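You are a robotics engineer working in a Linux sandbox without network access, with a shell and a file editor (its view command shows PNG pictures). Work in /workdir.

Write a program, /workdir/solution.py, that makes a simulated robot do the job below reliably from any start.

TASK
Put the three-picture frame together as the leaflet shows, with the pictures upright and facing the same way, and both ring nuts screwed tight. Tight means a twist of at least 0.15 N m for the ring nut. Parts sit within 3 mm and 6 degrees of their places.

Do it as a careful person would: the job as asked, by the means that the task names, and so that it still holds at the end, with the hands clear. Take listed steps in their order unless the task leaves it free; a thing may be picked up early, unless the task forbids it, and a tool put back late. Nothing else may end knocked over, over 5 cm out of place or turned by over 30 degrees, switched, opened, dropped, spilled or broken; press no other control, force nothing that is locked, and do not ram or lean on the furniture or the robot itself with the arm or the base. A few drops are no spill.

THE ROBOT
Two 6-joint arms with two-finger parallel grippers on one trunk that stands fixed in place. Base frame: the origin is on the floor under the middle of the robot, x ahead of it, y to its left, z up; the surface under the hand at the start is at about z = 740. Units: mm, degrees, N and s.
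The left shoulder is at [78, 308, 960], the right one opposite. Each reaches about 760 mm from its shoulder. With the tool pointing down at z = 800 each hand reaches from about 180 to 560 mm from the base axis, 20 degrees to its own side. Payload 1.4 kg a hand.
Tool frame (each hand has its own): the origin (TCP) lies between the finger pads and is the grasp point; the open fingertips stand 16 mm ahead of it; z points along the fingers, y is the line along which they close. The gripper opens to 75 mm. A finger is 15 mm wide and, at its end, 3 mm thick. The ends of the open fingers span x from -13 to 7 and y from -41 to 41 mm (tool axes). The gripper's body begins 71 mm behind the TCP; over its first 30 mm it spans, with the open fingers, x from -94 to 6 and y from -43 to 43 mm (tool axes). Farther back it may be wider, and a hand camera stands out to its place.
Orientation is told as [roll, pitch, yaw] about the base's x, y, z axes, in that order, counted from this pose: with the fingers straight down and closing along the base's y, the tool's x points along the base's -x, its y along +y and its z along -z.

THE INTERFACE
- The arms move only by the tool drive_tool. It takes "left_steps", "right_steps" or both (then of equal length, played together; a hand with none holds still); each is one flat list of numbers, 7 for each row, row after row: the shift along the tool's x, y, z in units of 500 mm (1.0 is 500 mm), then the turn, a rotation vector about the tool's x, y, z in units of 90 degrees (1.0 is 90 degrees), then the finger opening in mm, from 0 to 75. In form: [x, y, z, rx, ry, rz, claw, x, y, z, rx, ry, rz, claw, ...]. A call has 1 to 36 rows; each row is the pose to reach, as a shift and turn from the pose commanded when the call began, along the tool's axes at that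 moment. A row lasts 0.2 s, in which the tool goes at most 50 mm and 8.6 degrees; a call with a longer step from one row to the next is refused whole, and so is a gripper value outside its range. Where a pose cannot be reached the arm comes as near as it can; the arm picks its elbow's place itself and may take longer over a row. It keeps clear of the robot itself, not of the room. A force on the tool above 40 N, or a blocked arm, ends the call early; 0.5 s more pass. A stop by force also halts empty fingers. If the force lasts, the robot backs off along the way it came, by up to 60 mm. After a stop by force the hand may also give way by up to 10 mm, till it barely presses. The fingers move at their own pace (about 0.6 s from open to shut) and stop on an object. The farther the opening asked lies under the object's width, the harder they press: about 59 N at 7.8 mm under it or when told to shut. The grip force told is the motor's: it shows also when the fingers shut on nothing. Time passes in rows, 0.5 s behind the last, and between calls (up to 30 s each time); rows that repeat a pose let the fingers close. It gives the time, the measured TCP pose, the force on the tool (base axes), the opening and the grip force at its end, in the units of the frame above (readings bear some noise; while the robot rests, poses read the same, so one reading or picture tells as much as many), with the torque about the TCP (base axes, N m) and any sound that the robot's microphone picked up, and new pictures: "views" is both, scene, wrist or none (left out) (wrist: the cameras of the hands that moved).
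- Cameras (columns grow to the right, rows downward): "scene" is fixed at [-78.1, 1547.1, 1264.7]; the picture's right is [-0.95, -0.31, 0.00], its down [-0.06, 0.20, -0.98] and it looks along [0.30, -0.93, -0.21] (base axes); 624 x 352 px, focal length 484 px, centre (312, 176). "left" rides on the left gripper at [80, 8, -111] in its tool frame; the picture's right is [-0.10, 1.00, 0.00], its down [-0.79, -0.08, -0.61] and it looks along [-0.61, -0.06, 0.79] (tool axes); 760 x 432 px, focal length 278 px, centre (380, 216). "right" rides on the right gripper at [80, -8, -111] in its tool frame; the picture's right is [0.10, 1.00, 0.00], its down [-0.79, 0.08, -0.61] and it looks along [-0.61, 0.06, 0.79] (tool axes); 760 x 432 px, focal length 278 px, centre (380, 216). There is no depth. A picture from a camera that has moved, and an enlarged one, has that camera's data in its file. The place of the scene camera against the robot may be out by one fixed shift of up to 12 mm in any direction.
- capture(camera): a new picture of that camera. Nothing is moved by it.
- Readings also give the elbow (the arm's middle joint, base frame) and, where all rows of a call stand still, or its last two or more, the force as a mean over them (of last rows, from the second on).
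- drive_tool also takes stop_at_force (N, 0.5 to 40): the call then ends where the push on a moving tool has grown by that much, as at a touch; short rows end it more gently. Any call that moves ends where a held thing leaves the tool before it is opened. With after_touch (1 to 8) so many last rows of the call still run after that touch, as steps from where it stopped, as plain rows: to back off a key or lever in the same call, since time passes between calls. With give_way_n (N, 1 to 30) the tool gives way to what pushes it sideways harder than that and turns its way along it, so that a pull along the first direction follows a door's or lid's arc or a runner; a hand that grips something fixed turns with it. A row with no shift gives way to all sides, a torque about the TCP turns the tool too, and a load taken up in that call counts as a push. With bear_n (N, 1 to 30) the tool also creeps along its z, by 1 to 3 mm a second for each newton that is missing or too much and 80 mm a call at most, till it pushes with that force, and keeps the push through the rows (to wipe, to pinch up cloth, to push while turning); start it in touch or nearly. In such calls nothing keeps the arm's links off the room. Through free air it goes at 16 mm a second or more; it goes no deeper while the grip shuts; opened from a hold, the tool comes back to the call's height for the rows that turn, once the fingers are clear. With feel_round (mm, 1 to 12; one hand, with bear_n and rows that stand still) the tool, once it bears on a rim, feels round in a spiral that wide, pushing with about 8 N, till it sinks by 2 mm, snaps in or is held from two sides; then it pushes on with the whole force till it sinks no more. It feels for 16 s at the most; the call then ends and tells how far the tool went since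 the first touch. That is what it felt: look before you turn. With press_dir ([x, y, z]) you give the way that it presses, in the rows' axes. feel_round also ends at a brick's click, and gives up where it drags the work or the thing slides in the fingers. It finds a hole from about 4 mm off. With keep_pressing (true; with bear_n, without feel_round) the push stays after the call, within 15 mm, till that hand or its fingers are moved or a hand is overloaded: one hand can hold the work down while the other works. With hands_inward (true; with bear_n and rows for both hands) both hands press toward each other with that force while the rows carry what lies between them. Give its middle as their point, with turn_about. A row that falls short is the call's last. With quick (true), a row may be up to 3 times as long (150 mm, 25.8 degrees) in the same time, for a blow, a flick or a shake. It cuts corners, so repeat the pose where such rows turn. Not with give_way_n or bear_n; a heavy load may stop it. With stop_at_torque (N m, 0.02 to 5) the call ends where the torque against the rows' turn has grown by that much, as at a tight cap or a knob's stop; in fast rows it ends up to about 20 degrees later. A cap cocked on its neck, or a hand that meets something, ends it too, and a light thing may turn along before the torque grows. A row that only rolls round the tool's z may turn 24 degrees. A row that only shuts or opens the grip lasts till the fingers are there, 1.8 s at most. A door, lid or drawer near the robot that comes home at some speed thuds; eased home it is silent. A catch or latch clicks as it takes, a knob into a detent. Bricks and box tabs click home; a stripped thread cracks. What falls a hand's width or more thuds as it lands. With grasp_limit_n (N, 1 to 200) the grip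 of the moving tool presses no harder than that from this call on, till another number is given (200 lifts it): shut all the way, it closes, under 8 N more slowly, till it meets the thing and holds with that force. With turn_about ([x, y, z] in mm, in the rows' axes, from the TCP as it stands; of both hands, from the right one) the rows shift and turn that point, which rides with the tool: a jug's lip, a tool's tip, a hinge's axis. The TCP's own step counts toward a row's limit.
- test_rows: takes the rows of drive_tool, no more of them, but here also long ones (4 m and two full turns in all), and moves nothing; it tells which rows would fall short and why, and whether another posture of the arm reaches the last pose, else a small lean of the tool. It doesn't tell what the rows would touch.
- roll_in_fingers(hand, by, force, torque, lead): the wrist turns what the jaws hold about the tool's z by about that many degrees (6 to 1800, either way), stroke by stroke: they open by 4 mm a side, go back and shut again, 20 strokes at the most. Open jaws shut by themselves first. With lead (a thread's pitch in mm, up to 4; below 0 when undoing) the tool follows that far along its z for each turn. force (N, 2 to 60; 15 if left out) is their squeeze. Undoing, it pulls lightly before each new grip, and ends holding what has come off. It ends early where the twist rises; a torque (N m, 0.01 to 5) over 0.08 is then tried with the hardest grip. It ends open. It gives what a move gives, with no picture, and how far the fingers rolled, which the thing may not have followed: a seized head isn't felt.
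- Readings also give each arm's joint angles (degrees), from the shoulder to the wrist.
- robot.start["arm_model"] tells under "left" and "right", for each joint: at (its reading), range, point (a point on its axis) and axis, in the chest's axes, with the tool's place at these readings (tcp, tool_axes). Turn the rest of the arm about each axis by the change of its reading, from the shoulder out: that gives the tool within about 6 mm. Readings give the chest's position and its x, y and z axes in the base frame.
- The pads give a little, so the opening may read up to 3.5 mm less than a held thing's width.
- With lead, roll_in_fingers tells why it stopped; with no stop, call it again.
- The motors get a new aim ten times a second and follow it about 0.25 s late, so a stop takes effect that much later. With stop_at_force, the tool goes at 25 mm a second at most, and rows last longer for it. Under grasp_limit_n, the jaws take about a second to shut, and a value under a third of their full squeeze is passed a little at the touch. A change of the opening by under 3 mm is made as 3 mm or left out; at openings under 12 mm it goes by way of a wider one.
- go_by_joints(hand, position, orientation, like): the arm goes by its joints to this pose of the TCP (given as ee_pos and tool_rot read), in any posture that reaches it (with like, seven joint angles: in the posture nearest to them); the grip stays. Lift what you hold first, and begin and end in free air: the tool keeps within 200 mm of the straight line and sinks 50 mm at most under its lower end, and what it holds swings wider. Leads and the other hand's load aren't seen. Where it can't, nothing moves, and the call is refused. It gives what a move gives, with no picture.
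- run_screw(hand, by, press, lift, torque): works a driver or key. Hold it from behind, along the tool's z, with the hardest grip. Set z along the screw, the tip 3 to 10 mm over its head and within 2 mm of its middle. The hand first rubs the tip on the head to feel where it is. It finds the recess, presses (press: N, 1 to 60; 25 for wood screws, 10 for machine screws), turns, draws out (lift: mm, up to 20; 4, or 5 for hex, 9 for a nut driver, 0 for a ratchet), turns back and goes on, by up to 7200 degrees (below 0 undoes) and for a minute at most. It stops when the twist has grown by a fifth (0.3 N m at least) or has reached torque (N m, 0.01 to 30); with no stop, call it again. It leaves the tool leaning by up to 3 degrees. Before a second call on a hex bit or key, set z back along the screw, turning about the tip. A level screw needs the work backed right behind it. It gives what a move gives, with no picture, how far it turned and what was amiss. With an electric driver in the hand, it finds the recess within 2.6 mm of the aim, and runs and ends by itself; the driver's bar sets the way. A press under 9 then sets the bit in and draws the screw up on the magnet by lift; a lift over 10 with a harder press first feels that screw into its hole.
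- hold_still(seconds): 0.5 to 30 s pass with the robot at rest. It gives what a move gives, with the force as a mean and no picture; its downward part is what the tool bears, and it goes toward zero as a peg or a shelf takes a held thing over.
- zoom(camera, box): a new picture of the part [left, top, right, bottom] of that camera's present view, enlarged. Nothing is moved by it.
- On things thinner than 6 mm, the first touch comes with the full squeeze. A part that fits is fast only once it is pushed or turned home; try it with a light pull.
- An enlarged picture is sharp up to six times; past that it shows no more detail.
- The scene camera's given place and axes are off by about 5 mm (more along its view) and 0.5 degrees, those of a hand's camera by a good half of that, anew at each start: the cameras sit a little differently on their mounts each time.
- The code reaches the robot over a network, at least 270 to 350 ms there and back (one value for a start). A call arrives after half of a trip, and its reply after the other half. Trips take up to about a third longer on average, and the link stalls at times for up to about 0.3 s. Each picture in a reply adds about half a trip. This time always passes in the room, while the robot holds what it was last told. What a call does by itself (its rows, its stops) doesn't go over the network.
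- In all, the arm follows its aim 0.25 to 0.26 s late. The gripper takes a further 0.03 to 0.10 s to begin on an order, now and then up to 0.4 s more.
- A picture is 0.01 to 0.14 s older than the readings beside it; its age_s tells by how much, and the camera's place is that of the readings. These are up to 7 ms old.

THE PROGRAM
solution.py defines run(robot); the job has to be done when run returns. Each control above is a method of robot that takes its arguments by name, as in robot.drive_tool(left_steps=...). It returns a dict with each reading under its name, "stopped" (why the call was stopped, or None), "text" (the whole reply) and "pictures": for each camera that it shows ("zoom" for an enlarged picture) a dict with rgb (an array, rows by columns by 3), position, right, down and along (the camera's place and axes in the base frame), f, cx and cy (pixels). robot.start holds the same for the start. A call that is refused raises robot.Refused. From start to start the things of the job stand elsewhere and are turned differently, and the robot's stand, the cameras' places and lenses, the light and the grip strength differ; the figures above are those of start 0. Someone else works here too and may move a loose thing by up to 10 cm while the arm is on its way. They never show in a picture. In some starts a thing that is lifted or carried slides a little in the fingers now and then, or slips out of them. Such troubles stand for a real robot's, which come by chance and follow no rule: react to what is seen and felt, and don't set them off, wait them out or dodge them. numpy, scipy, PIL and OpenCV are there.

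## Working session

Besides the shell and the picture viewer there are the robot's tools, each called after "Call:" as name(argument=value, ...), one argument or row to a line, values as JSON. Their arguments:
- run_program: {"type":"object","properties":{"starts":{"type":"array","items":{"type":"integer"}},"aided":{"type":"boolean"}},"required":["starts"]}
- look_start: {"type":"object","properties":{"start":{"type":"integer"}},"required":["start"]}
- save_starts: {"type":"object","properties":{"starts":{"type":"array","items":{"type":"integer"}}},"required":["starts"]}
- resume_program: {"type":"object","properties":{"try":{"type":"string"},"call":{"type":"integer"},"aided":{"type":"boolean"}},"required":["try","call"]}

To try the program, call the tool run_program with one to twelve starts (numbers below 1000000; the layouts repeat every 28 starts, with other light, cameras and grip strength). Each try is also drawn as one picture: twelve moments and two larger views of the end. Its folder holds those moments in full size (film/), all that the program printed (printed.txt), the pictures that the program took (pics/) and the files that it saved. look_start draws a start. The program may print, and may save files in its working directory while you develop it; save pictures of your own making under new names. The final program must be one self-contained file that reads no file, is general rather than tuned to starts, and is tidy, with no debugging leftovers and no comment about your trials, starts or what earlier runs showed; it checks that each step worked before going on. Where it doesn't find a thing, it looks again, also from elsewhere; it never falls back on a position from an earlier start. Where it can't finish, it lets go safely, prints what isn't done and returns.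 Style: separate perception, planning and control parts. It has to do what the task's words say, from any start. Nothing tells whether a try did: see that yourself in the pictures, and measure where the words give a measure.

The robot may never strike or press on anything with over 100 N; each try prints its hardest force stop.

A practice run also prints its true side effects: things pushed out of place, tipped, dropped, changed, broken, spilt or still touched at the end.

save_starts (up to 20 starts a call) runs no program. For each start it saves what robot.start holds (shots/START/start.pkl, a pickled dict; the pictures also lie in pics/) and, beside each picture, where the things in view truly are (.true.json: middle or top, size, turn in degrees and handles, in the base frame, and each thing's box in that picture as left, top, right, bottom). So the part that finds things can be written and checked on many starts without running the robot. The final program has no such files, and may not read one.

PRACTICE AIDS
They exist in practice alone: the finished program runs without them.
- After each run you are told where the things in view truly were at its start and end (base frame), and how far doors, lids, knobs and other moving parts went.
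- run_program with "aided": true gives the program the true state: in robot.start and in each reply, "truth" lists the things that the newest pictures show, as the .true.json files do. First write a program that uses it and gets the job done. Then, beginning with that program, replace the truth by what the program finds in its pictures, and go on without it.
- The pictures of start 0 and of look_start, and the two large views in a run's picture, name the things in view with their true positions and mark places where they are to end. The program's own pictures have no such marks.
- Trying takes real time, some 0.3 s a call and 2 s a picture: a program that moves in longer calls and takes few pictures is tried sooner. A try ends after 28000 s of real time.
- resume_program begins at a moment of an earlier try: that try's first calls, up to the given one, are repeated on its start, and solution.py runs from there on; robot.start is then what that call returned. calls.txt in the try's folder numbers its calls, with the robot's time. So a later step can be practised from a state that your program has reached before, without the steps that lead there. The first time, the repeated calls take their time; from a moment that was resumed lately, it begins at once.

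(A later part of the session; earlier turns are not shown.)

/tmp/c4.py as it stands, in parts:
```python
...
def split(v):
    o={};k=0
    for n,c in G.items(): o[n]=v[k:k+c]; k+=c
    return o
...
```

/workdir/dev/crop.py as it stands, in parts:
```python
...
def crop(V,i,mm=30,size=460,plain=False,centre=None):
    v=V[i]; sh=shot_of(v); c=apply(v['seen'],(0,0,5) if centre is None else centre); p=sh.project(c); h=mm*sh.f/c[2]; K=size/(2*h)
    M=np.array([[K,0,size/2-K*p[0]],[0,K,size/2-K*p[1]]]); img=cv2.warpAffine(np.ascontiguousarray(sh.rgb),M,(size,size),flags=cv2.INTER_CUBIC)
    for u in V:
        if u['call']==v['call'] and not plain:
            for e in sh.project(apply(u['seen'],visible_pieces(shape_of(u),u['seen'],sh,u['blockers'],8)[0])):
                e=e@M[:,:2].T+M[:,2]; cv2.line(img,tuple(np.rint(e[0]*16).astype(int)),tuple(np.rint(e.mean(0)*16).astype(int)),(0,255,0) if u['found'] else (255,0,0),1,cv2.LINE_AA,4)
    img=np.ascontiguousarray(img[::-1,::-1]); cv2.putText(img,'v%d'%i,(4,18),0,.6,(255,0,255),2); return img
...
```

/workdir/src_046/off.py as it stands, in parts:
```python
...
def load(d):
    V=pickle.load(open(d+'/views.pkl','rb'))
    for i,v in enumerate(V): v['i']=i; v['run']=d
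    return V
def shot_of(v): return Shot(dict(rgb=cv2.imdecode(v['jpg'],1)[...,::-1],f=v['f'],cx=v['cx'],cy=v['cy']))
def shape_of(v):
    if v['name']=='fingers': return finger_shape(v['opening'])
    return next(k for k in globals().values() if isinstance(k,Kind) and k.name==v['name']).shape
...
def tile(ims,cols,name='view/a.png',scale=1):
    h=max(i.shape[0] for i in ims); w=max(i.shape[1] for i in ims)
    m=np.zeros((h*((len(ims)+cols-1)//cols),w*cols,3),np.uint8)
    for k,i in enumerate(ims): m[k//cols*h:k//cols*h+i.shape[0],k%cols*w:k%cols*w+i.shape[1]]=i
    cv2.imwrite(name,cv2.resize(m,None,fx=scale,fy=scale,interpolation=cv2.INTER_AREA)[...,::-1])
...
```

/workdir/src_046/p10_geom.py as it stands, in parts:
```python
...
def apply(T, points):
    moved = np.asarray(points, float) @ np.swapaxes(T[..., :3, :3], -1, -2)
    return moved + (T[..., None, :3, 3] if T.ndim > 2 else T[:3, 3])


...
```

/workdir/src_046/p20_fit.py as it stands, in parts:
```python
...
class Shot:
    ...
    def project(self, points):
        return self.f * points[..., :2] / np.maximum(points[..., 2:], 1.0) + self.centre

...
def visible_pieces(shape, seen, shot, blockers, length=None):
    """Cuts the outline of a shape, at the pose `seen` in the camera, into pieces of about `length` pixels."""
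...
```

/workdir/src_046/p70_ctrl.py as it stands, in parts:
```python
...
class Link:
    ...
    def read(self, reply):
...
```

```bash
cd /workdir; W=170 ./nt 047_start86 | awk '/picture 2/{f=1} f' | head -120
```

```text
DONE c686 t1172 picture 2
TROUBLE c686 no picture is to be seen
ORIENT left False 0.93/35 0.97/12 0.97/14 0.84/23 0.70/21
ORIENT left False 0.93/35 0.97/12 0.97/14 0.84/23 0.70/21
D v1083 l leaflet score 0.82  sup [1.00] 22 at 710,-60 tilt 3 dz -2 true 4
D v1084 l ring nut score 0.79  sup [0.92 0.92 0.91] 45 at 511,238 tilt 0 dz -0 true 16
D v1085 l ring nut score 0.72  sup [0.83 0.83 0.83] 46 at 490,154 tilt 1 dz -1 true 8
D v1086 l tray score 0.90  sup [0.97] 36 at 410,180 tilt 1 dz -2 true 10
ORIENT right False 0.98/54 0.91/18 0.83/21 0.92/20 0.69/29
ORIENT right False 0.98/54 0.91/18 0.83/21 0.92/20 0.69/29
D v1102 r head rail score 0.89  sup [0.87 0.87 0.87] 48 at 430,-391 tilt 3 dz 9 true 35
D v1103 r tray score 0.65  sup [0.72] 37 at 470,-450 tilt 0 dz 1 true 69
D v1126 l tray score 0.87  sup [0.91] 36 at 390,-460 tilt 1 dz 0 true 12
TROUBLE c743 no picture is to be seen
ORIENT left False 0.92/34 0.96/14 0.96/14 0.84/23 0.64/21
ORIENT left False 0.92/34 0.96/14 0.96/14 0.84/23 0.64/21
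D v1155 l leaflet score 0.85  sup [1.00] 22 at 710,-60 tilt 3 dz -1 true 4
D v1156 l ring nut score 0.80  sup [0.92 0.91 0.90] 45 at 514,238 tilt 0 dz -0 true 13
D v1157 l ring nut score 0.75  sup [0.85 0.85 0.83] 46 at 490,154 tilt 1 dz -1 true 8
D v1158 l tray score 0.88  sup [0.97] 36 at 410,180 tilt 1 dz -2 true 10
ORIENT right False 0.98/54 0.89/18 0.82/21 0.92/20 0.70/29
ORIENT right False 0.98/54 0.89/18 0.82/21 0.92/20 0.70/29
D v1174 r head rail score 0.89  sup [0.85 0.81 0.80] 36 at 430,-398 tilt 2 dz 5 true 34
D v1175 r tray score 0.67  sup [0.74] 35 at 460,-450 tilt 0 dz 0 true 59
D v1198 l tray score 0.83  sup [0.93] 36 at 390,-460 tilt 0 dz 1 true 12
TROUBLE c798 no picture is to be seen
ORIENT left False 0.90/34 0.97/14 0.96/14 0.83/23 0.68/23
ORIENT left False 0.90/34 0.97/14 0.96/14 0.83/23 0.68/23
D v1227 l leaflet score 0.85  sup [1.00] 22 at 710,-60 tilt 3 dz -1 true 4
D v1228 l ring nut score 0.79  sup [0.92 0.92 0.92] 45 at 514,238 tilt 0 dz -0 true 13
D v1229 l ring nut score 0.75  sup [0.87 0.85 0.85] 46 at 490,154 tilt 1 dz -1 true 8
D v1230 l tray score 0.90  sup [0.99] 35 at 400,180 tilt 0 dz 2 true 3
ORIENT right False 0.97/38 0.88/18 0.81/21 0.92/20 0.68/28
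ORIENT right False 0.97/38 0.88/18 0.81/21 0.92/20 0.68/28
D v1246 r head rail score 0.89  sup [0.81 0.78 0.74] 46 at 430,-391 tilt 2 dz 10 true 35
D v1269 l tray score 0.76  sup [0.94] 40 at 390,-470 tilt 0 dz 3 true 16
TROUBLE c852 no picture is to be seen
ORIENT left False 0.91/33 0.97/14 0.97/14 0.84/23 0.68/22
ORIENT left False 0.91/33 0.97/14 0.97/14 0.84/23 0.68/22
D v1298 l leaflet score 0.82  sup [1.00] 22 at 710,-60 tilt 3 dz -2 true 4
D v1299 l ring nut score 0.82  sup [0.92 0.92 0.91] 45 at 514,238 tilt 0 dz -0 true 13
D v1300 l ring nut score 0.75  sup [0.84 0.84 0.83] 46 at 490,154 tilt 1 dz -1 true 8
D v1301 l tray score 0.92  sup [0.99] 36 at 410,180 tilt 0 dz 2 true 10
ORIENT right False 0.97/40 0.90/18 0.87/21 0.92/20 0.68/29
ORIENT right False 0.97/40 0.90/18 0.87/21 0.92/20 0.68/29
D v1317 r head rail score 0.89  sup [0.80 0.79 0.76] 36 at 430,-398 tilt 2 dz 3 true 34
D v1318 r tray score 0.68  sup [0.74] 35 at 460,-450 tilt 0 dz 1 true 59
D v1341 l tray score 0.89  sup [0.87] 38 at 390,-460 tilt 0 dz -0 true 12
TROUBLE c907 no picture is to be seen
ORIENT left False 0.92/34 0.97/14 0.96/14 0.84/23 0.66/23
ORIENT left False 0.92/34 0.97/14 0.96/14 0.84/23 0.66/23
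D v1370 l leaflet score 0.85  sup [1.00] 22 at 710,-60 tilt 3 dz -1 true 4
D v1371 l ring nut score 0.81  sup [0.91 0.91 0.91] 45 at 514,238 tilt 0 dz -0 true 13
D v1372 l ring nut score 0.77  sup [0.87 0.87 0.87] 46 at 490,154 tilt 1 dz -1 true 8
D v1373 l tray score 0.92  sup [0.96] 36 at 410,180 tilt 0 dz 1 true 10
ORIENT right False 0.98/45 0.90/18 0.77/21 0.91/19 0.69/29
ORIENT right False 0.98/45 0.90/18 0.77/21 0.91/19 0.69/29
D v1389 r head rail score 0.89  sup [0.89 0.80 0.79] 49 at 430,-398 tilt 3 dz 9 true 34
D v1412 l tray score 0.91  sup [0.94] 38 at 390,-460 tilt 0 dz -0 true 12
TROUBLE c961 no picture is to be seen
ORIENT left False 0.92/34 0.97/12 0.97/14 0.82/23 0.67/22
ORIENT left False 0.92/34 0.97/12 0.97/14 0.82/23 0.67/22
D v1441 l leaflet score 0.85  sup [1.00] 22 at 710,-60 tilt 3 dz -1 true 4
D v1442 l ring nut score 0.81  sup [0.92 0.92 0.91] 45 at 517,238 tilt 0 dz -0 true 10
D v1443 l ring nut score 0.76  sup [0.83 0.83 0.83] 46 at 493,154 tilt 1 dz -1 true 8
D v1444 l tray score 0.96  sup [0.98] 35 at 410,180 tilt 0 dz 4 true 10
ORIENT right False 0.98/47 0.91/18 0.86/21 0.92/19 0.68/28
ORIENT right False 0.98/47 0.91/18 0.86/21 0.92/19 0.68/28
D v1460 r head rail score 0.89  sup [0.88 0.88 0.88] 49 at 430,-398 tilt 3 dz 9 true 34
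D v1483 l tray score 0.85  sup [0.94] 37 at 390,-460 tilt 0 dz 1 true 12
TROUBLE c1015 no picture is to be seen
```

```bash
cd /workdir && W=170 ./nt 047_start93 | awk '/picture 3/{f=1} f' | head -110
```

```text
DONE c341 t625 picture 3
move head rail 0.24 right lean 10 34.00 [417.94 -31.66 846.88] True
  near [-1.13 0.91 0.06 0.42 0.00 -0.03]
take head rail right miss [-0.15 0.37 -0.38 0.44 -0.03 -0.11] width 33.60
  view [-0.04 0.52 -0.85] [190.29 -229.61 -158.37] q [39.43 39.26 65.64 66.41 81.51 -50.77]
  view [-0.04 0.52 -0.85] [189.94 -229.23 -158.39] q [39.44 39.23 65.69 66.39 81.51 -50.77]
  level [0.30 -0.37 -0.20] [-0.11 -0.34 -0.10 -0.08 -0.09 -0.08]
  aim 0 [0.29 -0.72 -1.88 -1.22] h 5.9 [0.26 -0.43 -0.32]
  aim 1 [-0.88 -1.17 0.08 -1.68] h 5.6 [0.28 -0.42 0.32]
  aim 2 [0.16 0.02 -0.61 -0.46] h 6.5 [0.17 -0.35 -0.04]
  PECK c374 [0.04 0.45 -3.11] [0.50 0.48 0.90]
  ends [-0.01 0.55 94.21] [0.75 0.55 95.37]
  level [-0.13 0.09 0.09] [-0.07 -0.35 0.02 -0.15 0.01 -0.00]
  aim 0 [-0.36 -1.05 0.07 -1.51] h 10.6 [-0.19 0.15 0.21]
  aim 1 [-0.69 -0.46 -1.00 -0.94] h 5.3 [0.24 -0.43 0.05]
  aim 2 [-0.11 0.17 -0.70 -0.28] h 5.4 [0.21 -0.33 -0.01]
  PECK c391 [-0.61 -0.09 -3.57] [-0.22 -0.07 0.20]
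  ends [0.11 -0.19 95.55] [0.36 -0.19 95.02]
  level [-0.26 -0.14 0.02] [-0.06 -0.39 -0.20 0.00 0.05 -0.03]
  aim 0 [-0.76 -1.68 -0.82 -2.01] h 8.2 [-0.23 -0.10 0.08]
  aim 1 [-0.29 -2.27 -0.59 -2.61] h 8.4 [-0.24 -0.14 0.03]
  aim 2 [-0.13 1.14 0.92 0.89] h 8.8 [-0.45 0.16 0.29]
  aim 3 [-1.55 -0.30 -0.89 -0.66] h 7.8 [-0.13 -0.22 0.23]
  aim 4 [0.70 0.19 0.69 -0.08] h 8.3 [-0.37 0.09 0.07]
  PECK c410 [0.13 -0.20 -2.55] [0.62 -0.19 0.13]
  ends [0.83 -0.10 96.06] [0.70 -0.11 95.05]
  level [-0.55 -0.01 0.04] [-0.02 -0.39 -0.24 -0.02 0.08 -0.01]
  aim 0 [-0.60 -0.20 -0.75 -0.46] h 9.5 [-0.52 -0.04 0.04]
  PECK c421 [0.47 -0.33 -2.10] [0.71 -0.32 0.48]
  ends [0.61 -0.30 95.84] [0.76 -0.30 95.02]
  level [0.05 -0.36 0.36] [-0.02 -0.39 -0.37 0.10 0.16 0.02]
  aim 0 [-1.63 -0.75 -0.66 -1.13] h 6.0 [0.05 -0.39 0.29]
  aim 1 [-0.59 0.15 0.17 -0.22] h 8.5 [-0.19 -0.07 0.25]
  PECK c437 [-0.98 1.06 -1.93] [0.28 1.08 0.76]
  ends [-0.18 0.88 96.44] [-0.67 0.88 94.96]
  level [-0.53 0.00 -0.03] [-0.02 -0.40 -0.38 -0.00 0.12 0.11]
  aim 0 [0.83 -1.75 0.87 -1.87] h 7.7 [-0.62 -0.02 0.05]
  aim 1 [0.50 0.26 -0.35 0.16] h 8.4 [-0.74 0.05 -0.13]
  PECK c453 [0.22 0.99 -1.38] [-0.46 1.00 -0.07]
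  ends [-0.12 1.04 96.23] [0.69 1.04 95.16]
  level [-0.27 -0.50 -0.32] [-0.03 -0.40 -0.48 0.02 0.20 0.07]
  aim 0 [-0.50 -1.02 -2.73 -1.27] h 7.1 [-0.29 -0.49 -0.38]
  aim 1 [0.57 0.13 1.02 -0.13] h 9.8 [-0.56 0.08 0.17]
  aim 2 [1.05 0.05 1.16 -0.17] h 9.2 [-0.57 0.09 0.09]
  aim 3 [1.16 0.19 1.42 0.01] h 8.8 [-0.62 0.12 0.11]
  aim 4 [-0.82 -0.41 -0.31 -0.69] h 8.0 [-0.32 -0.25 0.18]
  PECK c476 [-0.67 -1.01 -1.87] [0.40 -1.00 0.27]
  ends [0.30 -0.99 95.59] [-0.38 -0.99 95.14]
  level [0.03 0.10 0.42] [0.04 -0.42 -0.18 -0.16 0.18 0.07]
  aim 0 [-0.96 0.03 -0.02 -0.50] h 8.7 [0.08 0.06 0.32]
  aim 1 [-0.70 0.33 0.26 -0.13] h 8.1 [0.03 0.07 0.31]
  PECK c492 [-1.70 -0.51 -3.42] [0.10 -0.47 1.18]
  ends [0.18 -0.23 95.85] [-1.02 -0.23 94.97]
TROUBLE c497 the head rail does not go onto the rods
  view [-0.05 0.50 -0.86] [190.40 -230.60 -158.39] q [40.01 40.33 63.56 68.91 84.44 -50.75]
  view [-0.05 0.50 -0.86] [190.58 -229.23 -157.75] q [40.01 40.32 63.57 68.88 84.48 -50.72]
  level [-0.04 -0.49 0.14] [0.02 -0.39 -0.14 0.01 0.18 0.06]
  aim 0 [-1.48 -1.72 -1.35 -2.18] h 8.6 [-0.03 -0.47 0.14]
  aim 1 [-1.18 -1.25 -0.60 -1.66] h 6.8 [0.04 -0.53 0.22]
  aim 2 [-0.81 0.40 -1.37 -0.05] h 5.9 [0.14 -0.64 -0.01]
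  aim 3 [0.02 0.53 -0.32 0.15] h 4.6 [0.14 -0.56 0.02]
  PECK c524 [-0.43 0.47 -3.18] [-0.03 0.49 0.48]
  ends [0.11 0.50 96.63] [0.24 0.50 94.71]
  level [-0.33 -0.37 0.09] [-0.01 -0.52 -0.13 -0.00 0.15 0.03]
  aim 0 [-1.38 -1.30 -1.42 -1.68] h 10.3 [-0.39 -0.44 0.09]
  aim 1 [-0.09 -0.16 -0.08 -0.48] h 7.3 [-0.18 -0.68 0.08]
  PECK c540 [-0.37 -0.23 -1.77] [0.28 -0.22 0.88]
  ends [0.17 -0.20 96.52] [-0.25 -0.20 94.90]
  level [-0.27 0.12 0.32] [-0.00 -0.56 -0.28 0.11 0.20 -0.00]
  aim 0 [-1.32 -1.05 0.15 -1.42] h 9.7 [-0.33 0.10 0.40]
  aim 1 [-1.64 -1.07 -0.73 -1.46] h 7.7 [-0.09 -0.20 0.28]
  aim 2 [-0.10 0.01 -0.42 -0.32] h 8.9 [-0.36 0.06 0.02]
  PECK c557 [-0.44 -0.23 -2.05] [0.15 -0.21 1.03]
  ends [-0.09 -0.28 96.30] [-0.34 -0.28 95.22]
  level [-0.39 -0.16 0.00] [0.00 -0.48 -0.19 -0.07 0.21 0.01]
  aim 0 [-0.43 -0.21 -0.73 -0.49] h 9.7 [-0.53 -0.19 0.02]
  PECK c568 [0.61 -0.18 -2.27] [0.94 -0.16 0.55]
  ends [0.35 -0.37 95.82] [0.83 -0.37 95.05]
  level [-0.21 -0.07 0.32] [0.00 -0.48 0.15 -0.23 0.29 -0.01]
  aim 0 [-0.97 -0.26 0.55 -0.62] h 9.6 [-0.36 -0.10 0.40]
  aim 1 [-1.58 -0.89 -0.38 -1.28] h 7.1 [-0.05 -0.45 0.34]
  aim 2 [-1.09 -0.86 -0.92 -1.31] h 8.5 [-0.07 -0.40 0.14]
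  aim 3 [0.67 0.76 0.98 0.51] h 7.5 [-0.37 -0.05 0.13]
  PECK c586 [-0.74 0.61 -1.90] [-0.06 0.62 0.29]
  ends [-0.06 0.61 96.63] [-0.33 0.60 94.98]
  level [-0.28 -0.11 0.06] [-0.00 -0.47 0.06 -0.02 0.20 0.04]
  aim 0 [-0.49 -0.89 -0.56 -1.24] h 9.9 [-0.43 -0.16 0.08]
  aim 1 [-1.60 -0.66 -1.34 -1.06] h 6.9 [0.01 -0.70 0.15]
  aim 2 [-0.29 0.73 -0.19 0.42] h 7.6 [-0.24 -0.35 0.10]
  PECK c603 [0.10 1.81 -1.83] [0.38 1.83 1.09]
  ends [0.29 1.82 96.77] [0.54 1.81 95.11]
  level [0.33 -0.62 -0.03] [-0.01 -0.50 -0.29 -0.02 0.31 0.12]
  aim 0 [-1.58 -1.41 -2.04 -1.81] h 3.3 [0.25 -0.65 -0.00]
  aim 1 [0.00 -0.39 -0.37 -0.74] h 6.4 [-0.05 -0.25 0.01]
  PECK c619 [0.06 -0.97 -4.84] [0.11 -0.95 -1.69]
  ends [0.28 -0.50 91.73] [1.07 -0.52 94.95]
  level [0.25 -0.08 0.27] [-0.01 -0.50 -0.32 0.12 0.22 0.09]
  aim 0 [-1.00 -0.66 -0.26 -1.23] h 5.7 [0.30 -0.05 0.28]
  aim 1 [-0.21 -0.41 -0.98 -0.93] h 6.1 [0.20 0.04 -0.04]
  aim 2 [1.68 1.31 1.04 0.83] h 10.5 [-0.24 0.55 -0.02]
  aim 3 [0.29 0.90 0.13 0.44] h 6.2 [0.12 0.23 0.07]
  aim 4 [-0.66 0.26 -0.85 -0.25] h 6.5 [0.17 0.16 0.08]
  PECK c642 [-1.04 0.00 -2.82] [-0.21 0.03 1.39]
  ends [-0.18 0.03 96.51] [-0.38 0.03 95.12]
TROUBLE c647 the head rail does not go onto the rods
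put down 5 [0.66 0.16 0.13]
ORIENT left False 0.90/45 0.86/17 0.97/16 0.79/20 0.92/20
ORIENT left False 0.90/45 0.86/17 0.97/16 0.79/20 0.92/20
D v751 l leaflet score 0.91  sup [1.00] 25 at 740,10 tilt 3 dz 2 
D v752 l ring nut score 0.98  sup [0.89 0.89 0.89] 43 at 553,319 tilt 0 dz -0 true 9
```

```bash
cd /workdir && W=150 ./nt 047_start86 | awk '/DONE.*post 4/{f=1} /DONE.*picture 2/{f=0} f' | grep -v '^D v\|ORIENT\|  aim\|level' | head -120
```

```text
DONE c239 t453 post 4
move picture 0.01 right lean 20 70.00 [411.13 -129.21 830.93] True
  near [0.36 0.42 0.78 -0.44 -0.13 0.17]
take picture right miss [-0.06 0.02 -0.53 -0.28 -0.11 0.19] width 68.90
  view [0.66 0.03 -0.75] [42.18 -266.27 -98.56] q [27.84 17.01 93.26 50.19 101.08 24.68]
  mouth [0.29 -40.31 76.00] [-0.00 40.43 75.98]
  PECK c275 [-0.59 -0.58 -1.19] [-0.26 -0.59 -2.26]
  grooves [-0.47 5.19 -1.28] [-0.13 -5.84 -2.32] [0.04 -0.08] [0.08 -0.25]
  grooves [0.45 5.79 -16.87] [0.76 -5.17 -17.12] [-0.08 0.34] [0.06 0.33]
card in [1.33 0.29 58.98 -0.20 -0.61 -0.17]
SETTLED picture True [0.52 0.00 0.97 -0.00 -0.68 0.07] None
DONE c283 t526 picture 1
move picture 0.01 right lean 25 70.00 [412.44 -48.01 830.74] True
  near [-0.46 -0.89 -1.82 -0.27 0.58 -0.17]
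take picture right miss [-0.28 0.83 0.79 -0.46 -0.14 0.18] width 68.80
  view [0.71 0.06 -0.70] [31.20 -252.04 -136.06] q [39.23 23.14 86.28 48.00 107.64 31.18]
  mouth [0.25 40.19 75.99] [-0.02 121.49 75.99]
  PECK c310 [-0.52 -0.38 -0.97] [-0.61 -0.39 -2.14]
  grooves [-0.71 5.14 -1.08] [-0.48 -5.70 -2.21] [0.10 0.21] [0.20 -0.08]
  grooves [0.25 5.45 0.25] [11.67 0.49 1.27] [-3.93 8.36] [0.25 0.16]
  mouth [12.17 46.29 75.00] [0.18 121.20 75.96]
  PECK c327 [0.52 0.89 0.51] [0.46 0.88 -0.07]
  grooves [12.05 10.36 0.57] [-0.13 -2.35 -0.03] [0.31 0.01] [-0.17 0.69]
  mouth [0.04 39.85 75.99] [0.76 121.67 75.99]
  PECK c342 [-0.01 -0.62 -1.26] [-0.02 -0.62 -2.00]
  grooves [-0.71 5.22 -1.10] [0.13 -6.04 -1.81] [0.24 0.40] [0.14 0.27]
  grooves [0.17 5.04 0.03] [11.15 0.32 1.04] [-4.01 7.36] [0.24 0.14]
  mouth [10.78 46.51 75.16] [0.17 121.19 75.97]
  PECK c359 [2.09 1.01 0.70] [1.69 0.95 -0.13]
  grooves [12.26 11.02 0.96] [0.72 -2.33 0.21] [0.49 0.15] [-0.50 1.06]
  mouth [0.25 39.63 75.98] [1.48 122.09 75.92]
  PECK c371 [-0.69 -0.27 -1.05] [-0.82 -0.27 -1.77]
  grooves [-0.93 5.81 -1.14] [0.02 -5.77 -1.89] [0.44 0.32] [0.09 0.35]
  grooves [0.13 6.13 -0.24] [1.96 -4.52 0.33] [-2.24 8.05] [-1.78 6.76]
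  mouth [11.80 43.79 75.14] [9.92 124.59 75.43]
  PECK c390 [1.67 2.07 1.02] [1.47 2.06 0.16]
  grooves [13.02 11.64 1.12] [9.55 -1.17 0.42] [0.29 0.06] [-0.64 1.13]
  mouth [0.14 39.85 75.98] [1.19 122.17 75.95]
  PECK c410 [0.08 -1.15 -1.65] [-0.00 -1.16 -2.72]
  grooves [-0.35 5.20 -1.50] [0.04 -6.44 -2.56] [0.37 0.36] [0.06 0.73]
  grooves [0.42 4.78 -0.83] [1.37 -4.20 -0.00] [-4.95 7.67] [-3.48 7.40]
  mouth [11.37 47.93 74.94] [10.99 126.94 75.21]
  PECK c425 [-0.02 -0.39 1.24] [-0.11 -0.39 0.38]
  grooves [10.58 12.64 1.26] [10.34 0.61 0.49] [0.49 0.23] [0.05 0.23]
TROUBLE c428 the picture does not go into the grooves
  view [0.68 0.07 -0.73] [-26.38 -280.62 -62.98] q [38.80 26.71 81.23 53.16 107.00 30.07]
  mouth [0.32 39.56 75.98] [0.24 121.34 75.97]
  PECK c456 [-0.56 -0.14 -1.25] [-0.03 -0.16 -2.83]
  grooves [-0.23 5.66 -1.47] [0.07 -5.91 -2.93] [0.45 -0.01] [0.16 0.08]
  grooves [0.53 5.84 -1.05] [1.16 -4.57 -0.55] [-2.42 6.42] [-1.84 6.07]
  mouth [9.57 44.23 75.39] [8.84 124.52 75.51]
  PECK c472 [1.23 1.13 1.12] [0.83 1.11 -0.31]
  grooves [11.15 11.10 1.29] [9.60 -0.67 -0.02] [0.30 -0.07] [0.06 0.28]
  mouth [-0.14 39.88 75.99] [0.29 121.42 75.97]
  PECK c487 [-0.12 -0.09 -1.77] [0.18 -0.10 -2.92]
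  grooves [-0.36 5.69 -1.84] [0.28 -5.50 -2.94] [0.32 0.21] [0.20 0.19]
  grooves [0.18 5.43 -0.76] [2.25 -4.36 0.55] [-4.28 7.65] [-3.24 6.77]
  mouth [11.47 46.62 75.04] [10.01 125.96 75.35]
  PECK c515 [2.48 1.37 1.03] [2.09 1.36 -0.08]
  grooves [13.44 12.89 1.35] [9.61 -0.48 0.44] [0.36 0.04] [-0.88 1.59]
  mouth [0.09 39.79 75.98] [1.83 122.44 75.91]
  PECK c530 [-0.91 -0.67 -1.75] [-1.04 -0.68 -3.09]
  grooves [-0.94 5.52 -1.79] [0.20 -6.28 -3.16] [0.37 0.18] [-0.01 0.30]
  grooves [0.14 5.31 -1.24] [1.55 -4.35 -0.74] [-4.40 7.38] [-3.18 6.27]
  mouth [11.13 46.65 75.07] [9.37 126.01 75.43]
  PECK c557 [0.91 1.12 1.15] [0.77 1.10 -0.25]
  grooves [11.95 12.89 1.26] [9.29 0.69 -0.06] [0.30 -0.11] [-0.29 0.77]
  mouth [-0.08 39.95 75.98] [0.80 121.79 75.98]
  PECK c569 [-0.75 -1.15 -1.73] [-0.81 -1.16 -2.90]
  grooves [-0.47 5.11 -1.59] [-0.05 -6.46 -2.72] [0.49 -0.07] [0.13 0.06]
  grooves [0.70 5.18 -0.94] [4.84 -3.73 0.59] [-4.57 7.03] [-2.92 4.35]
  mouth [10.49 46.99 75.14] [6.42 125.31 75.69]
  PECK c587 [0.71 0.60 0.95] [0.49 0.58 -0.07]
  grooves [11.17 11.94 0.95] [6.13 -0.51 0.06] [0.25 -0.28] [-0.38 0.60]
TROUBLE c590 the picture does not go into the grooves
put down 5 [2.40 -0.76 11.32]
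move picture 0.01 right lean 25 70.00 [409.37 -211.08 830.68] True
  near [2.87 -0.15 -0.05 -0.55 0.38 0.03]
take picture right miss [-1.47 -0.92 -1.30 0.21 -0.29 0.35] width 68.90
  view [0.68 0.04 -0.74] [22.61 -270.06 -98.23] q [15.46 7.99 105.30 42.29 97.11 13.30]
  mouth [0.15 -121.68 75.99] [0.05 -40.26 75.98]
  PECK c676 [-1.21 -0.49 -6.08] [-1.44 -0.50 -6.95]
  grooves [-0.04 -5.39 -5.82] [-0.18 -6.47 -6.75] [0.02 -0.94] [-0.37 -0.99]
  grooves [-0.54 -6.18 -18.64] [0.43 -5.50 -18.90] [-0.11 0.41] [-0.31 0.27]
card in [1.13 0.68 57.22 -0.17 -0.31 0.36]
SETTLED picture True [-0.03 -0.00 -0.25 -0.04 -0.03 0.77] None
```

```bash
cd /workdir && W=150 ./nt 047_start93 | awk '/TROUBLE c647/{f=1} f' | grep -v '^D v\|ORIENT\|  aim\|level\|view' | head -70; ls runs/047_start93/ runs/047_start93/film
```

```text
TROUBLE c647 the head rail does not go onto the rods
put down 5 [0.66 0.16 0.13]
move head rail 0.25 right lean 10 34.00 [418.17 -30.86 846.84] True
  near [-0.06 -0.12 -0.84 0.01 -0.23 -0.29]
take head rail right miss [2.15 -0.33 -0.59 -0.00 0.41 -0.21] width 33.60
  PECK c726 [0.29 0.43 -2.75] [0.33 0.45 -0.11]
  ends [0.76 0.58 94.35] [1.14 0.58 94.90]
  PECK c754 [-0.82 -0.24 -4.91] [-0.51 -0.19 0.11]
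  ends [0.10 0.08 93.94] [0.46 0.07 94.30]
  ends [1.04 -0.82 93.55] [1.44 -0.82 93.75]
  ends [0.79 0.04 93.74] [1.16 0.04 93.84]
  ends [1.01 -0.17 93.53] [2.44 -0.17 93.49]
  ends [1.05 0.07 93.53] [2.65 0.06 93.40]
  ends [1.42 -0.58 93.29] [2.62 -0.59 93.41]
  ends [1.07 0.33 93.41] [2.32 0.33 93.19]
  ends [0.59 -1.39 93.12] [2.18 -1.39 92.80]
  ends [1.78 1.87 93.38] [3.07 1.87 93.06]
  ends [2.66 0.56 93.13] [3.18 0.56 92.83]
TROUBLE c803 the head rail does not go down onto the posts
  PECK c829 [0.74 2.16 -4.39] [1.52 2.19 -0.61]
  ends [1.89 2.33 93.82] [1.71 2.33 93.70]
  ends [2.82 1.27 93.27] [2.73 1.27 92.95]
  ends [2.55 2.05 93.39] [2.14 2.05 93.28]
  ends [1.95 0.14 93.26] [3.81 0.13 93.01]
  ends [2.48 2.94 93.24] [2.80 2.94 93.12]
  ends [2.43 0.37 93.24] [1.71 0.37 93.03]
  ends [-0.29 2.40 93.39] [1.25 2.40 93.17]
  ends [0.43 1.05 92.91] [1.36 1.05 93.07]
  ends [0.76 1.92 92.92] [2.64 1.92 92.76]
  ends [2.59 0.65 92.85] [3.32 0.65 92.68]
TROUBLE c878 the head rail does not go down onto the posts
put down 5 [-0.07 -0.04 0.50]
move head rail 0.26 right lean 10 34.00 [418.62 -30.95 846.82] True
  near [2.64 0.10 0.44 -0.03 0.37 -0.18]
take head rail right miss [1.95 -0.25 0.01 -0.03 0.51 -0.18] width 33.60
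  PECK c946 [-0.04 -0.27 -3.77] [0.52 -0.25 -0.74]
  ends [1.16 0.01 93.87] [1.34 0.01 94.75]
  PECK c977 [-0.15 0.78 -3.78] [0.48 0.80 -0.66]
  ends [0.68 1.05 93.75] [0.61 1.05 93.91]
  ends [1.01 0.62 93.41] [1.25 0.62 93.46]
  ends [1.00 0.60 93.40] [1.27 0.60 93.45]
  ends [1.13 0.43 93.33] [1.97 0.43 93.24]
  ends [1.09 0.95 93.41] [1.92 0.94 93.27]
  ends [1.80 0.06 93.11] [2.07 0.06 93.02]
  ends [0.68 3.35 93.16] [-0.35 3.35 92.96]
  ends [1.02 1.50 92.89] [1.08 1.50 92.62]
  ends [1.15 2.28 92.96] [2.26 2.27 92.66]
  ends [1.66 0.58 92.91] [2.03 0.58 92.63]
TROUBLE c1026 the head rail does not go down onto the posts
  PECK c1055 [-0.18 -0.05 -5.39] [0.16 0.02 0.86]
  ends [0.61 0.14 94.41] [0.86 0.14 93.15]
  PECK c1072 [-1.44 0.05 -5.24] [-0.94 0.07 -1.57]
  ends [-0.18 0.51 93.32] [-0.49 0.51 93.15]
  ends [0.29 0.49 93.02] [-0.64 0.49 92.86]
  ends [0.24 0.59 93.04] [-0.71 0.59 92.89]
  ends [0.43 0.41 93.02] [0.20 0.41 92.66]
  ends [0.64 1.00 93.05] [0.40 1.00 92.60]
  ends [0.96 -0.46 92.79] [0.23 -0.46 92.31]
  ends [1.13 2.69 93.10] [-1.11 2.68 92.57]
  ends [0.69 0.70 92.90] [-0.84 0.69 92.42]
  ends [1.21 1.94 92.98] [0.16 1.94 92.54]
  ends [1.52 1.24 92.84] [0.97 1.24 92.33]
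TROUBLE c1121 the head rail does not go down onto the posts
put down 5 [-1.41 1.28 -1.41]
move head rail 0.31 right lean 10 34.00 [419.16 -31.36 846.80] True
  near [-1.58 0.61 -0.86 -0.05 -0.13 -0.21]
take head rail right miss [-1.00 0.33 -0.08 -0.04 -0.25 -0.19] width 33.60
  PECK c1184 [-0.62 0.00 -4.46] [-0.16 0.04 0.28]
  ends [0.04 0.37 94.00] [0.60 0.37 94.58]
  PECK c1200 [0.01 0.12 -3.83] [0.47 0.15 -0.00]
runs/047_start93/:
c120.pkl
c166.pkl
c196.pkl
c226.pkl
c265.pkl
c307.pkl
c341.pkl
c76.pkl
calls.txt
film
film.png
log.pkl
notes.txt
pics
printed.txt
solution.py
views.pkl

runs/047_start93/film:
00_0s.png
01_51s.png
02_100s.png
03_181s.png
04_282s.png
05_441s.png
06_607s.png
07_790s.png
08_971s.png
09_1197s.png
10_1472s.png
11_1767s.png
```

```bash
cd /workdir && cat dev/crop.py; for d in runs/047_start{84,89,92,94,97,100,101,102} runs/046_*; do echo $d; grep -A0 '  ends' $d/notes.txt | tr '\n' ' ' | sed 's/  ends//g' | cut -c1-400; echo; done
```

```text
# crops around a view's body: python3 dev/crop.py run half_mm ids...
exec(open('/workdir/src/off.py').read().split("if __name__")[0])
def crop(V,i,mm=30,size=460,plain=False,centre=None):
    v=V[i]; sh=shot_of(v); c=apply(v['seen'],(0,0,5) if centre is None else centre); p=sh.project(c); h=mm*sh.f/c[2]; K=size/(2*h)
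    M=np.array([[K,0,size/2-K*p[0]],[0,K,size/2-K*p[1]]]); img=cv2.warpAffine(np.ascontiguousarray(sh.rgb),M,(size,size),flags=cv2.INTER_CUBIC)
    for u in V:
        if u['call']==v['call'] and not plain:
            for e in sh.project(apply(u['seen'],visible_pieces(shape_of(u),u['seen'],sh,u['blockers'],8)[0])):
                e=e@M[:,:2].T+M[:,2]; cv2.line(img,tuple(np.rint(e[0]*16).astype(int)),tuple(np.rint(e.mean(0)*16).astype(int)),(0,255,0) if u['found'] else (255,0,0),1,cv2.LINE_AA,4)
    img=np.ascontiguousarray(img[::-1,::-1]); cv2.putText(img,'v%d'%i,(4,18),0,.6,(255,0,255),2); return img
if __name__=='__main__' and sys.argv[0].endswith('crop.py'):
    a=sys.argv[1:]; plain='-p' in a; a=[x for x in a if x!='-p']; V=load(a[0]); tile([crop(V,int(i),float(a[1]),plain=plain) for i in a[2:]],3)
runs/047_start84
 [-0.68 -0.05 88.10] [-0.69 -0.06 85.43] --  [0.85 0.32 70.60] [0.81 0.32 70.94] 

runs/047_start89
 [-0.27 -0.40 89.37] [-0.67 -0.43 85.08] --  [0.13 -0.34 76.22] [-0.13 -0.34 75.27] --  [0.02 0.19 71.08] [0.50 0.19 71.44] 

runs/047_start92
 [-0.29 -0.62 91.04] [-0.70 -0.65 86.74] --  [-0.19 -0.92 77.87] [0.01 -0.92 77.02] --  [0.09 -0.13 70.94] [0.48 -0.13 71.30] 

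runs/047_start94
 [1.16 0.72 96.47] [1.35 0.72 95.50] --  [-0.57 0.67 96.01] [-0.69 0.67 96.05] --  [-0.62 0.41 95.64] [-1.42 0.41 95.81] --  [2.63 0.60 96.37] [2.05 0.59 96.07] --  [-0.67 0.44 88.50] [-1.23 0.42 85.35] --  [0.27 0.36 71.07] [0.01 0.36 71.70] 

runs/047_start97
 [-0.47 -0.43 90.90] [0.08 -0.45 88.11] --  [0.05 -0.63 84.06] [0.63 -0.74 76.07] --  [-0.16 0.50 70.89] [0.63 0.50 71.30] 

runs/047_start100
 [-0.77 -0.16 90.11] [-0.15 -0.17 88.11] --  [0.92 -1.88 76.82] [2.01 -1.88 76.05] --  [1.16 -0.30 70.66] [1.40 -0.30 70.20] 

runs/047_start101
 [-0.70 -0.00 94.99] [-0.79 -0.06 89.28] --  [-0.20 -0.29 91.42] [-0.29 -0.33 86.65] --  [0.20 -0.11 76.36] [-0.19 -0.12 74.20] --  [0.08 0.20 71.12] [0.21 0.20 70.59] 

runs/047_start102
 [-0.83 -0.52 88.29] [-0.28 -0.52 86.63] --  [0.42 -0.18 70.74] [1.13 -0.18 70.81] 

runs/046_start103
 [-0.00 -0.51 93.29] [-0.45 -0.59 86.55] --  [0.03 -0.42 75.33] [-0.60 -0.43 72.40] --  [0.47 0.63 70.98] [0.20 0.63 71.70] 

runs/046_start85
 [-0.66 0.15 90.09] [-0.55 0.12 86.15] --  [0.19 0.02 82.60] [0.69 -0.22 70.99] --  [-0.18 0.42 71.05] [0.72 0.41 71.50] 

runs/046_start87
 [0.78 -0.24 91.35] [-0.26 -0.27 95.82] --  [0.20 0.02 95.84] [0.15 0.02 95.32] --  [0.65 -0.17 95.61] [0.24 -0.17 95.32] --  [-0.23 -0.98 89.33] [-0.32 -1.01 85.37] --  [0.71 -0.59 78.08] [0.95 -0.64 83.23] --  [1.18 -1.63 70.44] [1.64 -1.65 73.73] --  [0.92 -1.42 70.71] [1.16 -1.42 70.01] 

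runs/046_start88
 [-0.12 -0.32 91.24] [-0.31 -0.37 86.13] --  [0.21 -0.29 77.91] [0.26 -0.32 73.92] --  [0.32 0.43 70.66] [0.63 0.43 71.35] 

runs/046_start90
 [-0.83 0.32 88.06] [-1.49 0.26 93.88] --  [0.48 0.53 70.99] [-0.24 0.23 84.00] --  [1.12 0.54 68.89] [1.37 0.53 70.75] 

runs/046_start96
 [-0.82 -0.16 88.59] [-1.67 -0.19 84.69] --  [0.68 0.43 71.05] [0.80 0.43 71.20] 

runs/046_start98
 [-0.13 -0.62 92.09] [-0.31 -0.69 85.79] --  [-1.15 -0.03 77.94] [-1.29 -0.04 75.10] --  [-0.51 0.95 71.53] [-0.16 0.95 72.04] 

runs/046_start99
 [-0.38 -0.08 92.59] [-0.65 -0.11 88.66] --  [-0.13 -0.44 74.25] [0.26 -0.45 75.87] --  [0.79 -0.46 71.01] [0.34 -0.46 71.41] 
```

```bash
cd /workdir && grep -n -A12 'PECK c374\|PECK c754' runs/047_start93/notes.txt | cut -c1-150; grep -n -B12 -A22 'PECK c310' runs/047_start86/notes.txt | cut -c1-150
```

```text
511:  PECK c374 [0.04 0.45 -3.11] [0.50 0.48 0.90]
512-  v358 l foot rail z5.7 sup 0.82 16  [0.12 0.53 -0.06 0.11 0.20 0.01] sd [0.60 0.70 0.50 0.10 0.30 0.20] 0.0s
513-  v359 l head rail z5.7 sup 0.77 51  [-0.82 1.44 -0.50 -1.11 0.03 -0.14] sd [1.10 1.10 1.00 0.60 0.30 0.30] 0.3s
514-  v360 l foot rail z3.2 sup 0.81 30  [-0.35 0.74 0.41 0.15 0.09 0.16] sd [0.50 0.70 0.50 0.10 0.30 0.10] 0.0s
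515-  v361 l head rail z3.2 sup 0.77 27  [-0.43 0.26 -0.15 0.09 -0.23 -0.11] sd [0.90 1.00 0.60 0.20 0.30 0.30] 0.0s
516-  v362 l foot rail z5.7 sup 0.80 16  [-0.19 0.03 0.28 -0.01 0.29 -0.03] sd [0.40 0.40 0.50 0.10 0.30 0.10] 0.0s
517-  v363 l head rail z5.7 sup 0.77 51  [-0.91 1.72 -0.53 -0.05 0.10 0.01] sd [0.90 1.00 0.50 0.20 0.30 0.30] 0.0s
518-  v364 l foot rail z3.2 sup 0.84 30  [-0.27 0.43 0.36 0.14 0.17 0.14] sd [0.40 0.40 0.50 0.10 0.30 0.10] 0.0s
519-  v365 l head rail z3.2 sup 0.78 26  [-0.55 0.32 -0.31 0.12 -0.23 -0.17] sd [0.80 1.00 0.50 0.20 0.30 0.30] 0.0s
520-  ends [-0.01 0.55 94.21] [0.75 0.55 95.37]
521-  level [-0.13 0.09 0.09] [-0.07 -0.35 0.02 -0.15 0.01 -0.00]
522-  v366 l foot rail z5.7 sup 0.81 18  [-0.29 0.05 0.11 0.04 0.31 -0.07] sd [0.40 0.40 0.50 0.10 0.30 0.10] 0.0s
523-  v367 l head rail z5.7 sup 0.78 50  [-1.01 1.33 -0.28 -0.08 0.27 0.09] sd [0.90 1.10 0.70 0.50 0.30 0.30] 0.2s
--
1148:  PECK c754 [-0.82 -0.24 -4.91] [-0.51 -0.19 0.11]
1149-  v870 l foot rail z5.5 sup 0.98 15  [-0.02 -0.12 0.38 0.01 0.35 -0.04] sd [0.60 0.70 0.50 0.10 0.30 0.10] 0.0s
1150-  v871 l head rail z5.5 sup 0.78 53  [-1.31 0.97 0.22 -1.10 0.20 -0.13] sd [1.10 1.10 1.00 0.60 0.30 0.30] 0.3s
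1151-  v872 l foot rail z3.2 sup 0.82 31  [-0.49 1.44 0.85 0.45 -0.39 0.26] sd [0.50 0.70 0.50 0.10 0.30 0.10] 0.0s
1152-  v873 l head rail z3.2 sup 0.81 24  [-0.15 0.06 0.16 -0.03 -0.09 -0.03] sd [0.90 1.00 0.60 0.20 0.30 0.30] 0.0s
1153-  v874 l foot rail z5.5 sup 0.91 17  [-0.26 -0.09 0.38 -0.02 0.37 -0.07] sd [0.40 0.40 0.50 0.10 0.30 0.10] 0.0s
1154-  v875 l head rail z5.5 sup 0.78 54  [-0.63 1.32 -0.36 -0.04 0.18 0.04] sd [0.90 1.00 0.50 0.20 0.30 0.30] 0.0s
1155-  v876 l foot rail z3.2 sup 0.84 31  [-0.60 0.99 0.89 0.43 -0.37 0.28] sd [0.40 0.40 0.50 0.10 0.30 0.10] 0.0s
1156-  v877 l head rail z3.2 sup 0.80 24  [-0.04 0.01 0.01 0.02 -0.24 -0.02] sd [0.90 1.00 0.50 0.20 0.30 0.30] 0.0s
1157-  ends [0.10 0.08 93.94] [0.46 0.07 94.30]
1158-  v878 l foot rail z5.5 sup 0.98 15  [-0.14 -0.13 0.43 0.01 0.41 -0.04] sd [0.60 0.70 0.50 0.10 0.30 0.10] 0.0s
1159-  v879 l head rail z5.5 sup 0.79 54  [-0.11 1.39 -0.25 0.09 0.36 0.11] sd [1.20 1.30 1.00 0.60 0.40 0.30] 0.3s
1160-  v880 l foot rail z3.2 sup 0.80 31  [-0.56 1.28 0.86 0.42 -0.35 0.26] sd [0.50 0.60 0.50 0.10 0.30 0.10] 0.0s
411-  v291 l post z4.5 sup 0.74 34  [-0.27 -1.65 -1.56 0.06 0.21 -0.10] sd [0.20 0.80 0.60 0.20 0.20 0.50] 0.0s
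412-  v292 l picture z4.5 sup 0.72 20  [-0.00 -0.18 0.54 -0.27 -0.07 -0.01] sd [0.40 0.80 0.70 0.40 0.40 0.30] 0.0s
413-  aim 0 [-1.87 -1.09 -1.72 -0.89] h 12.8 [-0.05 0.11 0.08]
414-  v293 r foot rail z1.9 sup 0.92 27  [0.33 -0.10 -0.08 0.06 0.00 0.08] sd [0.50 0.30 0.50 0.20 0.20 0.20] 0.0s
415-  v294 r post z1.9 sup 0.68 37  [0.16 -0.29 -0.27 -0.15 0.04 -0.74] sd [0.40 0.30 0.40 0.20 0.20 0.50] 0.2s
416-  v295 r post z1.9 sup 0.77 41  [0.67 0.19 -0.84 0.00 -0.09 0.61] sd [0.30 0.20 0.40 0.20 0.20 0.50] 0.0s
417-  v296 r picture z1.9 sup 0.74 50  [-0.00 0.15 -0.02 -0.24 -0.07 -1.20] sd [0.70 0.20 0.40 0.30 0.60 0.30] 0.0s
418-  v297 l foot rail z4.5 sup 0.92 12  [-0.10 0.81 0.58 -0.02 0.05 0.02] sd [0.20 0.80 0.70 0.20 0.20 0.10] 0.0s
419-  v298 l post z4.5 sup 0.79 26  [-0.04 -0.18 -0.12 -0.05 0.06 -0.20] sd [0.20 0.80 0.70 0.30 0.20 0.50] 0.0s
420-  v299 l post z4.5 sup 0.74 34  [-0.17 -1.43 -1.52 0.06 0.24 -0.47] sd [0.20 0.80 0.60 0.20 0.20 0.50] 0.0s
421-  v300 l picture z4.5 sup 0.73 20  [-0.02 -0.23 0.48 -0.27 -0.13 -0.05] sd [0.30 0.80 0.70 0.30 0.30 0.30] 0.0s
422-  aim 1 [-0.06 -0.06 0.06 0.08] h 6.8 [-0.22 0.53 0.05]
423:  PECK c310 [-0.52 -0.38 -0.97] [-0.61 -0.39 -2.14]
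424-  v301 r foot rail z1.8 sup 0.94 27  [0.32 -0.01 -0.01 0.10 0.02 0.07] sd [0.50 0.30 0.50 0.20 0.10 0.20] 0.0s
425-  v302 r post z1.8 sup 0.72 34  [-0.79 0.10 0.87 0.17 0.28 -2.85] sd [0.40 0.30 0.40 2.50 2.50 1.00] 0.2s
426-  v303 r post z1.8 sup 0.76 36  [0.74 0.25 -0.67 0.22 -0.30 2.37] sd [0.40 0.30 0.40 2.50 2.50 1.00] 0.1s
427-  v304 r picture z1.8 sup 0.73 46  [-0.30 -0.19 0.12 -0.68 0.11 -1.08] sd [0.70 0.20 0.40 0.30 0.60 0.30] 0.0s
428-  v305 l foot rail z4.5 sup 0.85 13  [-0.09 0.72 0.52 -0.02 0.04 0.01] sd [0.20 0.80 0.70 0.20 0.10 0.10] 0.0s
429-  v306 l post z4.5 sup 0.75 22  [-0.10 -0.13 -0.06 -0.18 0.04 0.77] sd [0.30 0.80 0.70 0.30 0.30 0.70] 0.0s
430-  v307 l post z4.5 sup 0.77 31  [-0.53 -0.94 -1.03 -0.26 0.48 -0.78] sd [0.30 0.80 0.60 0.30 0.30 0.80] 0.0s
431-  v308 l picture z4.5 sup 0.65 14  [0.39 -0.14 -0.39 0.01 -0.10 0.05] sd [0.40 0.80 0.70 0.30 0.40 0.30] 0.1s
432-  grooves [-0.71 5.14 -1.08] [-0.48 -5.70 -2.21] [0.10 0.21] [0.20 -0.08]
433-  v309 r foot rail z1.7 sup 0.91 28  [-1.57 0.43 -0.71 0.23 0.31 0.05] sd [0.70 0.60 0.70 0.20 0.20 0.20] 0.1s
434-  v310 r post z1.7 sup 0.97 25  [-0.63 -0.92 1.27 -4.42 8.47 -1.09] sd [0.50 0.40 0.60 2.50 2.50 1.00] 0.2s
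435-  v311 r post z1.7 sup 0.77 44  [1.13 0.60 -1.37 0.30 0.24 0.70] sd [0.50 0.40 0.50 2.50 2.50 1.00] 0.1s
436-  v312 r picture z1.7 sup 0.75 45  [0.20 -0.18 -0.43 -0.33 0.36 -0.55] sd [0.70 0.20 0.40 0.30 0.60 0.30] 0.0s
437-  v313 l foot rail z4.5 sup 0.93 17  [-0.14 0.94 0.86 -0.09 0.09 -0.01] sd [0.20 0.80 0.70 0.20 0.10 0.10] 0.0s
438-  v314 l post z4.5 sup 0.86 26  [-1.02 -0.33 0.70 -0.08 -0.05 0.96] sd [0.30 0.80 0.60 0.30 0.50 0.80] 0.0s
439-  v315 l post z4.5 sup 0.79 32  [-0.07 -1.50 -1.48 -0.31 0.38 -1.09] sd [0.30 0.80 0.60 0.30 0.30 0.70] 0.0s
440-  v316 l picture z4.5 sup 0.77 20  [0.53 -0.05 0.86 0.02 -0.31 0.21] sd [0.40 0.80 0.70 0.30 0.40 0.30] 0.0s
441-  grooves [0.25 5.45 0.25] [11.67 0.49 1.27] [-3.93 8.36] [0.25 0.16]
442-  v317 r foot rail z2.0 sup 0.96 22  [0.77 0.62 0.10 0.24 0.00 0.02] sd [0.80 0.70 0.70 0.20 0.20 0.20] 0.2s
443-  v318 r post z2.0 sup 0.22 22 LOST [-0.22 -0.40 0.49 -0.05 0.07 0.17] sd [0.50 0.40 0.50 0.30 0.30 0.60] 0.1s
444-  v319 r post z2.0 sup 0.79 41  [1.20 0.41 -1.81 -0.07 -0.15 0.56] sd [0.50 0.40 0.60 0.30 0.20 0.60] 0.0s
445-  v320 r picture z2.0 sup 0.74 48  [-0.46 -0.06 0.24 -0.53 0.11 -1.63] sd [0.70 0.20 0.40 0.30 0.60 0.30] 0.0s
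```

```bash
cd /workdir && cat src/off.py | head -40; cat > dev/full.py <<'P'
# whole views: python3 dev/full.py [-p] run ids...
exec(open('/workdir/dev/crop.py').read().split("if __name__")[0] if False else open('/workdir/src/off.py').read().split("if __name__")[0])
a=sys.argv[1:]; plain='-p' in a; a=[x for x in a if x!='-p']; V=load(a[0]); out=[]
for i in map(int,a[1:]):
    v=V[i]; sh=shot_of(v); img=np.ascontiguousarray(sh.rgb).copy()
    for u in V:
        if u['call']==v['call'] and not plain:
            for e in sh.project(apply(u['seen'],visible_pieces(shape_of(u),u['seen'],sh,u['blockers'],8)[0])):
                cv2.line(img,tuple(np.rint(e[0]*16).astype(int)),tuple(np.rint(e.mean(0)*16).astype(int)),(0,255,0) if u['found'] else (255,0,0),1,cv2.LINE_AA,4)
    img=np.ascontiguousarray(img[::-1,::-1]); cv2.putText(img,'v%d'%i,(4,18),0,.6,(255,0,255),2); out.append(img)
tile(out,2)
P
python3 dev/full.py -p runs/047_start86 304 308 312 316
```

```text
import sys,pickle,glob
exec(''.join(open(f).read() for f in sorted(glob.glob('/workdir/src/p[0-9]*.py'))))
np.set_printoptions(precision=2,suppress=True,linewidth=200)
def load(d):
    V=pickle.load(open(d+'/views.pkl','rb'))
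    for i,v in enumerate(V): v['i']=i; v['run']=d
    return V
def shot_of(v): return Shot(dict(rgb=cv2.imdecode(v['jpg'],1)[...,::-1],f=v['f'],cx=v['cx'],cy=v['cy']))
def shape_of(v):
    if v['name']=='fingers': return finger_shape(v['opening'])
    return next(k for k in globals().values() if isinstance(k,Kind) and k.name==v['name']).shape
def draw(shot,shape,seen,bl,img=None,col=(0,255,0)):
    if img is None: img=np.ascontiguousarray(shot.rgb).copy()
    for e in shot.project(apply(seen,visible_pieces(shape,seen,shot,bl,8)[0])):
        cv2.line(img,tuple(np.rint(e[0]*16).astype(int)),tuple(np.rint(e.mean(0)*16).astype(int)),col,1,cv2.LINE_AA,4)
    return img
def tile(ims,cols,name='view/a.png',scale=1):
    h=max(i.shape[0] for i in ims); w=max(i.shape[1] for i in ims)
    m=np.zeros((h*((len(ims)+cols-1)//cols),w*cols,3),np.uint8)
    for k,i in enumerate(ims): m[k//cols*h:k//cols*h+i.shape[0],k%cols*w:k%cols*w+i.shape[1]]=i
    cv2.imwrite(name,cv2.resize(m,None,fx=scale,fy=scale,interpolation=cv2.INTER_AREA)[...,::-1])
def picture(V,i,expected=False,plain=False):
    v=V[i]; sh=shot_of(v); img=np.ascontiguousarray(sh.rgb).copy()
    for u in V:
        if u['call']==v['call'] and not plain:
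            if expected: draw(sh,shape_of(u),u['expected'],u['blockers'],img,(255,0,255))
            draw(sh,shape_of(u),u['seen'],u['blockers'],img,(0,255,0) if u['found'] else (255,0,0))
    img=np.ascontiguousarray(img[::-1,::-1]); cv2.putText(img,'v%d'%i,(4,18),0,.6,(255,0,255),2); return img
def bundle(make,G,free,views,rounds=3,give=1.0,tight=0.3):
    G=dict(G); nf=len(free)
    for it in range(rounds):
        H=np.zeros((nf,nf)); b=np.zeros(nf); tot=[]; sup=[]
        for v in views:
            sh=make(G,v); shs=[make({**G,k:G[k]+1e-3},v) for k in free]
            shot=v.setdefault('shot',None) or shot_of(v); v['shot']=shot; S=v.get('spread',np.eye(6)*25)
            f=refine(sh,v['seen'],shot,v['blockers'],S,v.get('prior',v['seen']),(give,0.5)); v['seen']=seen=f.seen; sup.append(f.support); v['support']=f.support
            pc,ti=visible_pieces(sh,seen,shot,v['blockers'])
            if len(pc)<8: continue
            ends=shot.project(apply(seen,pc)); n=outward(ends); per=shot.f/apply(seen,pc.mean(1))[:,2]
            wh,st=edge_candidates(shot,ends,ti,int(np.clip(2*np.median(per),3,30))); noise=np.hypot(.35,.08*per)
```

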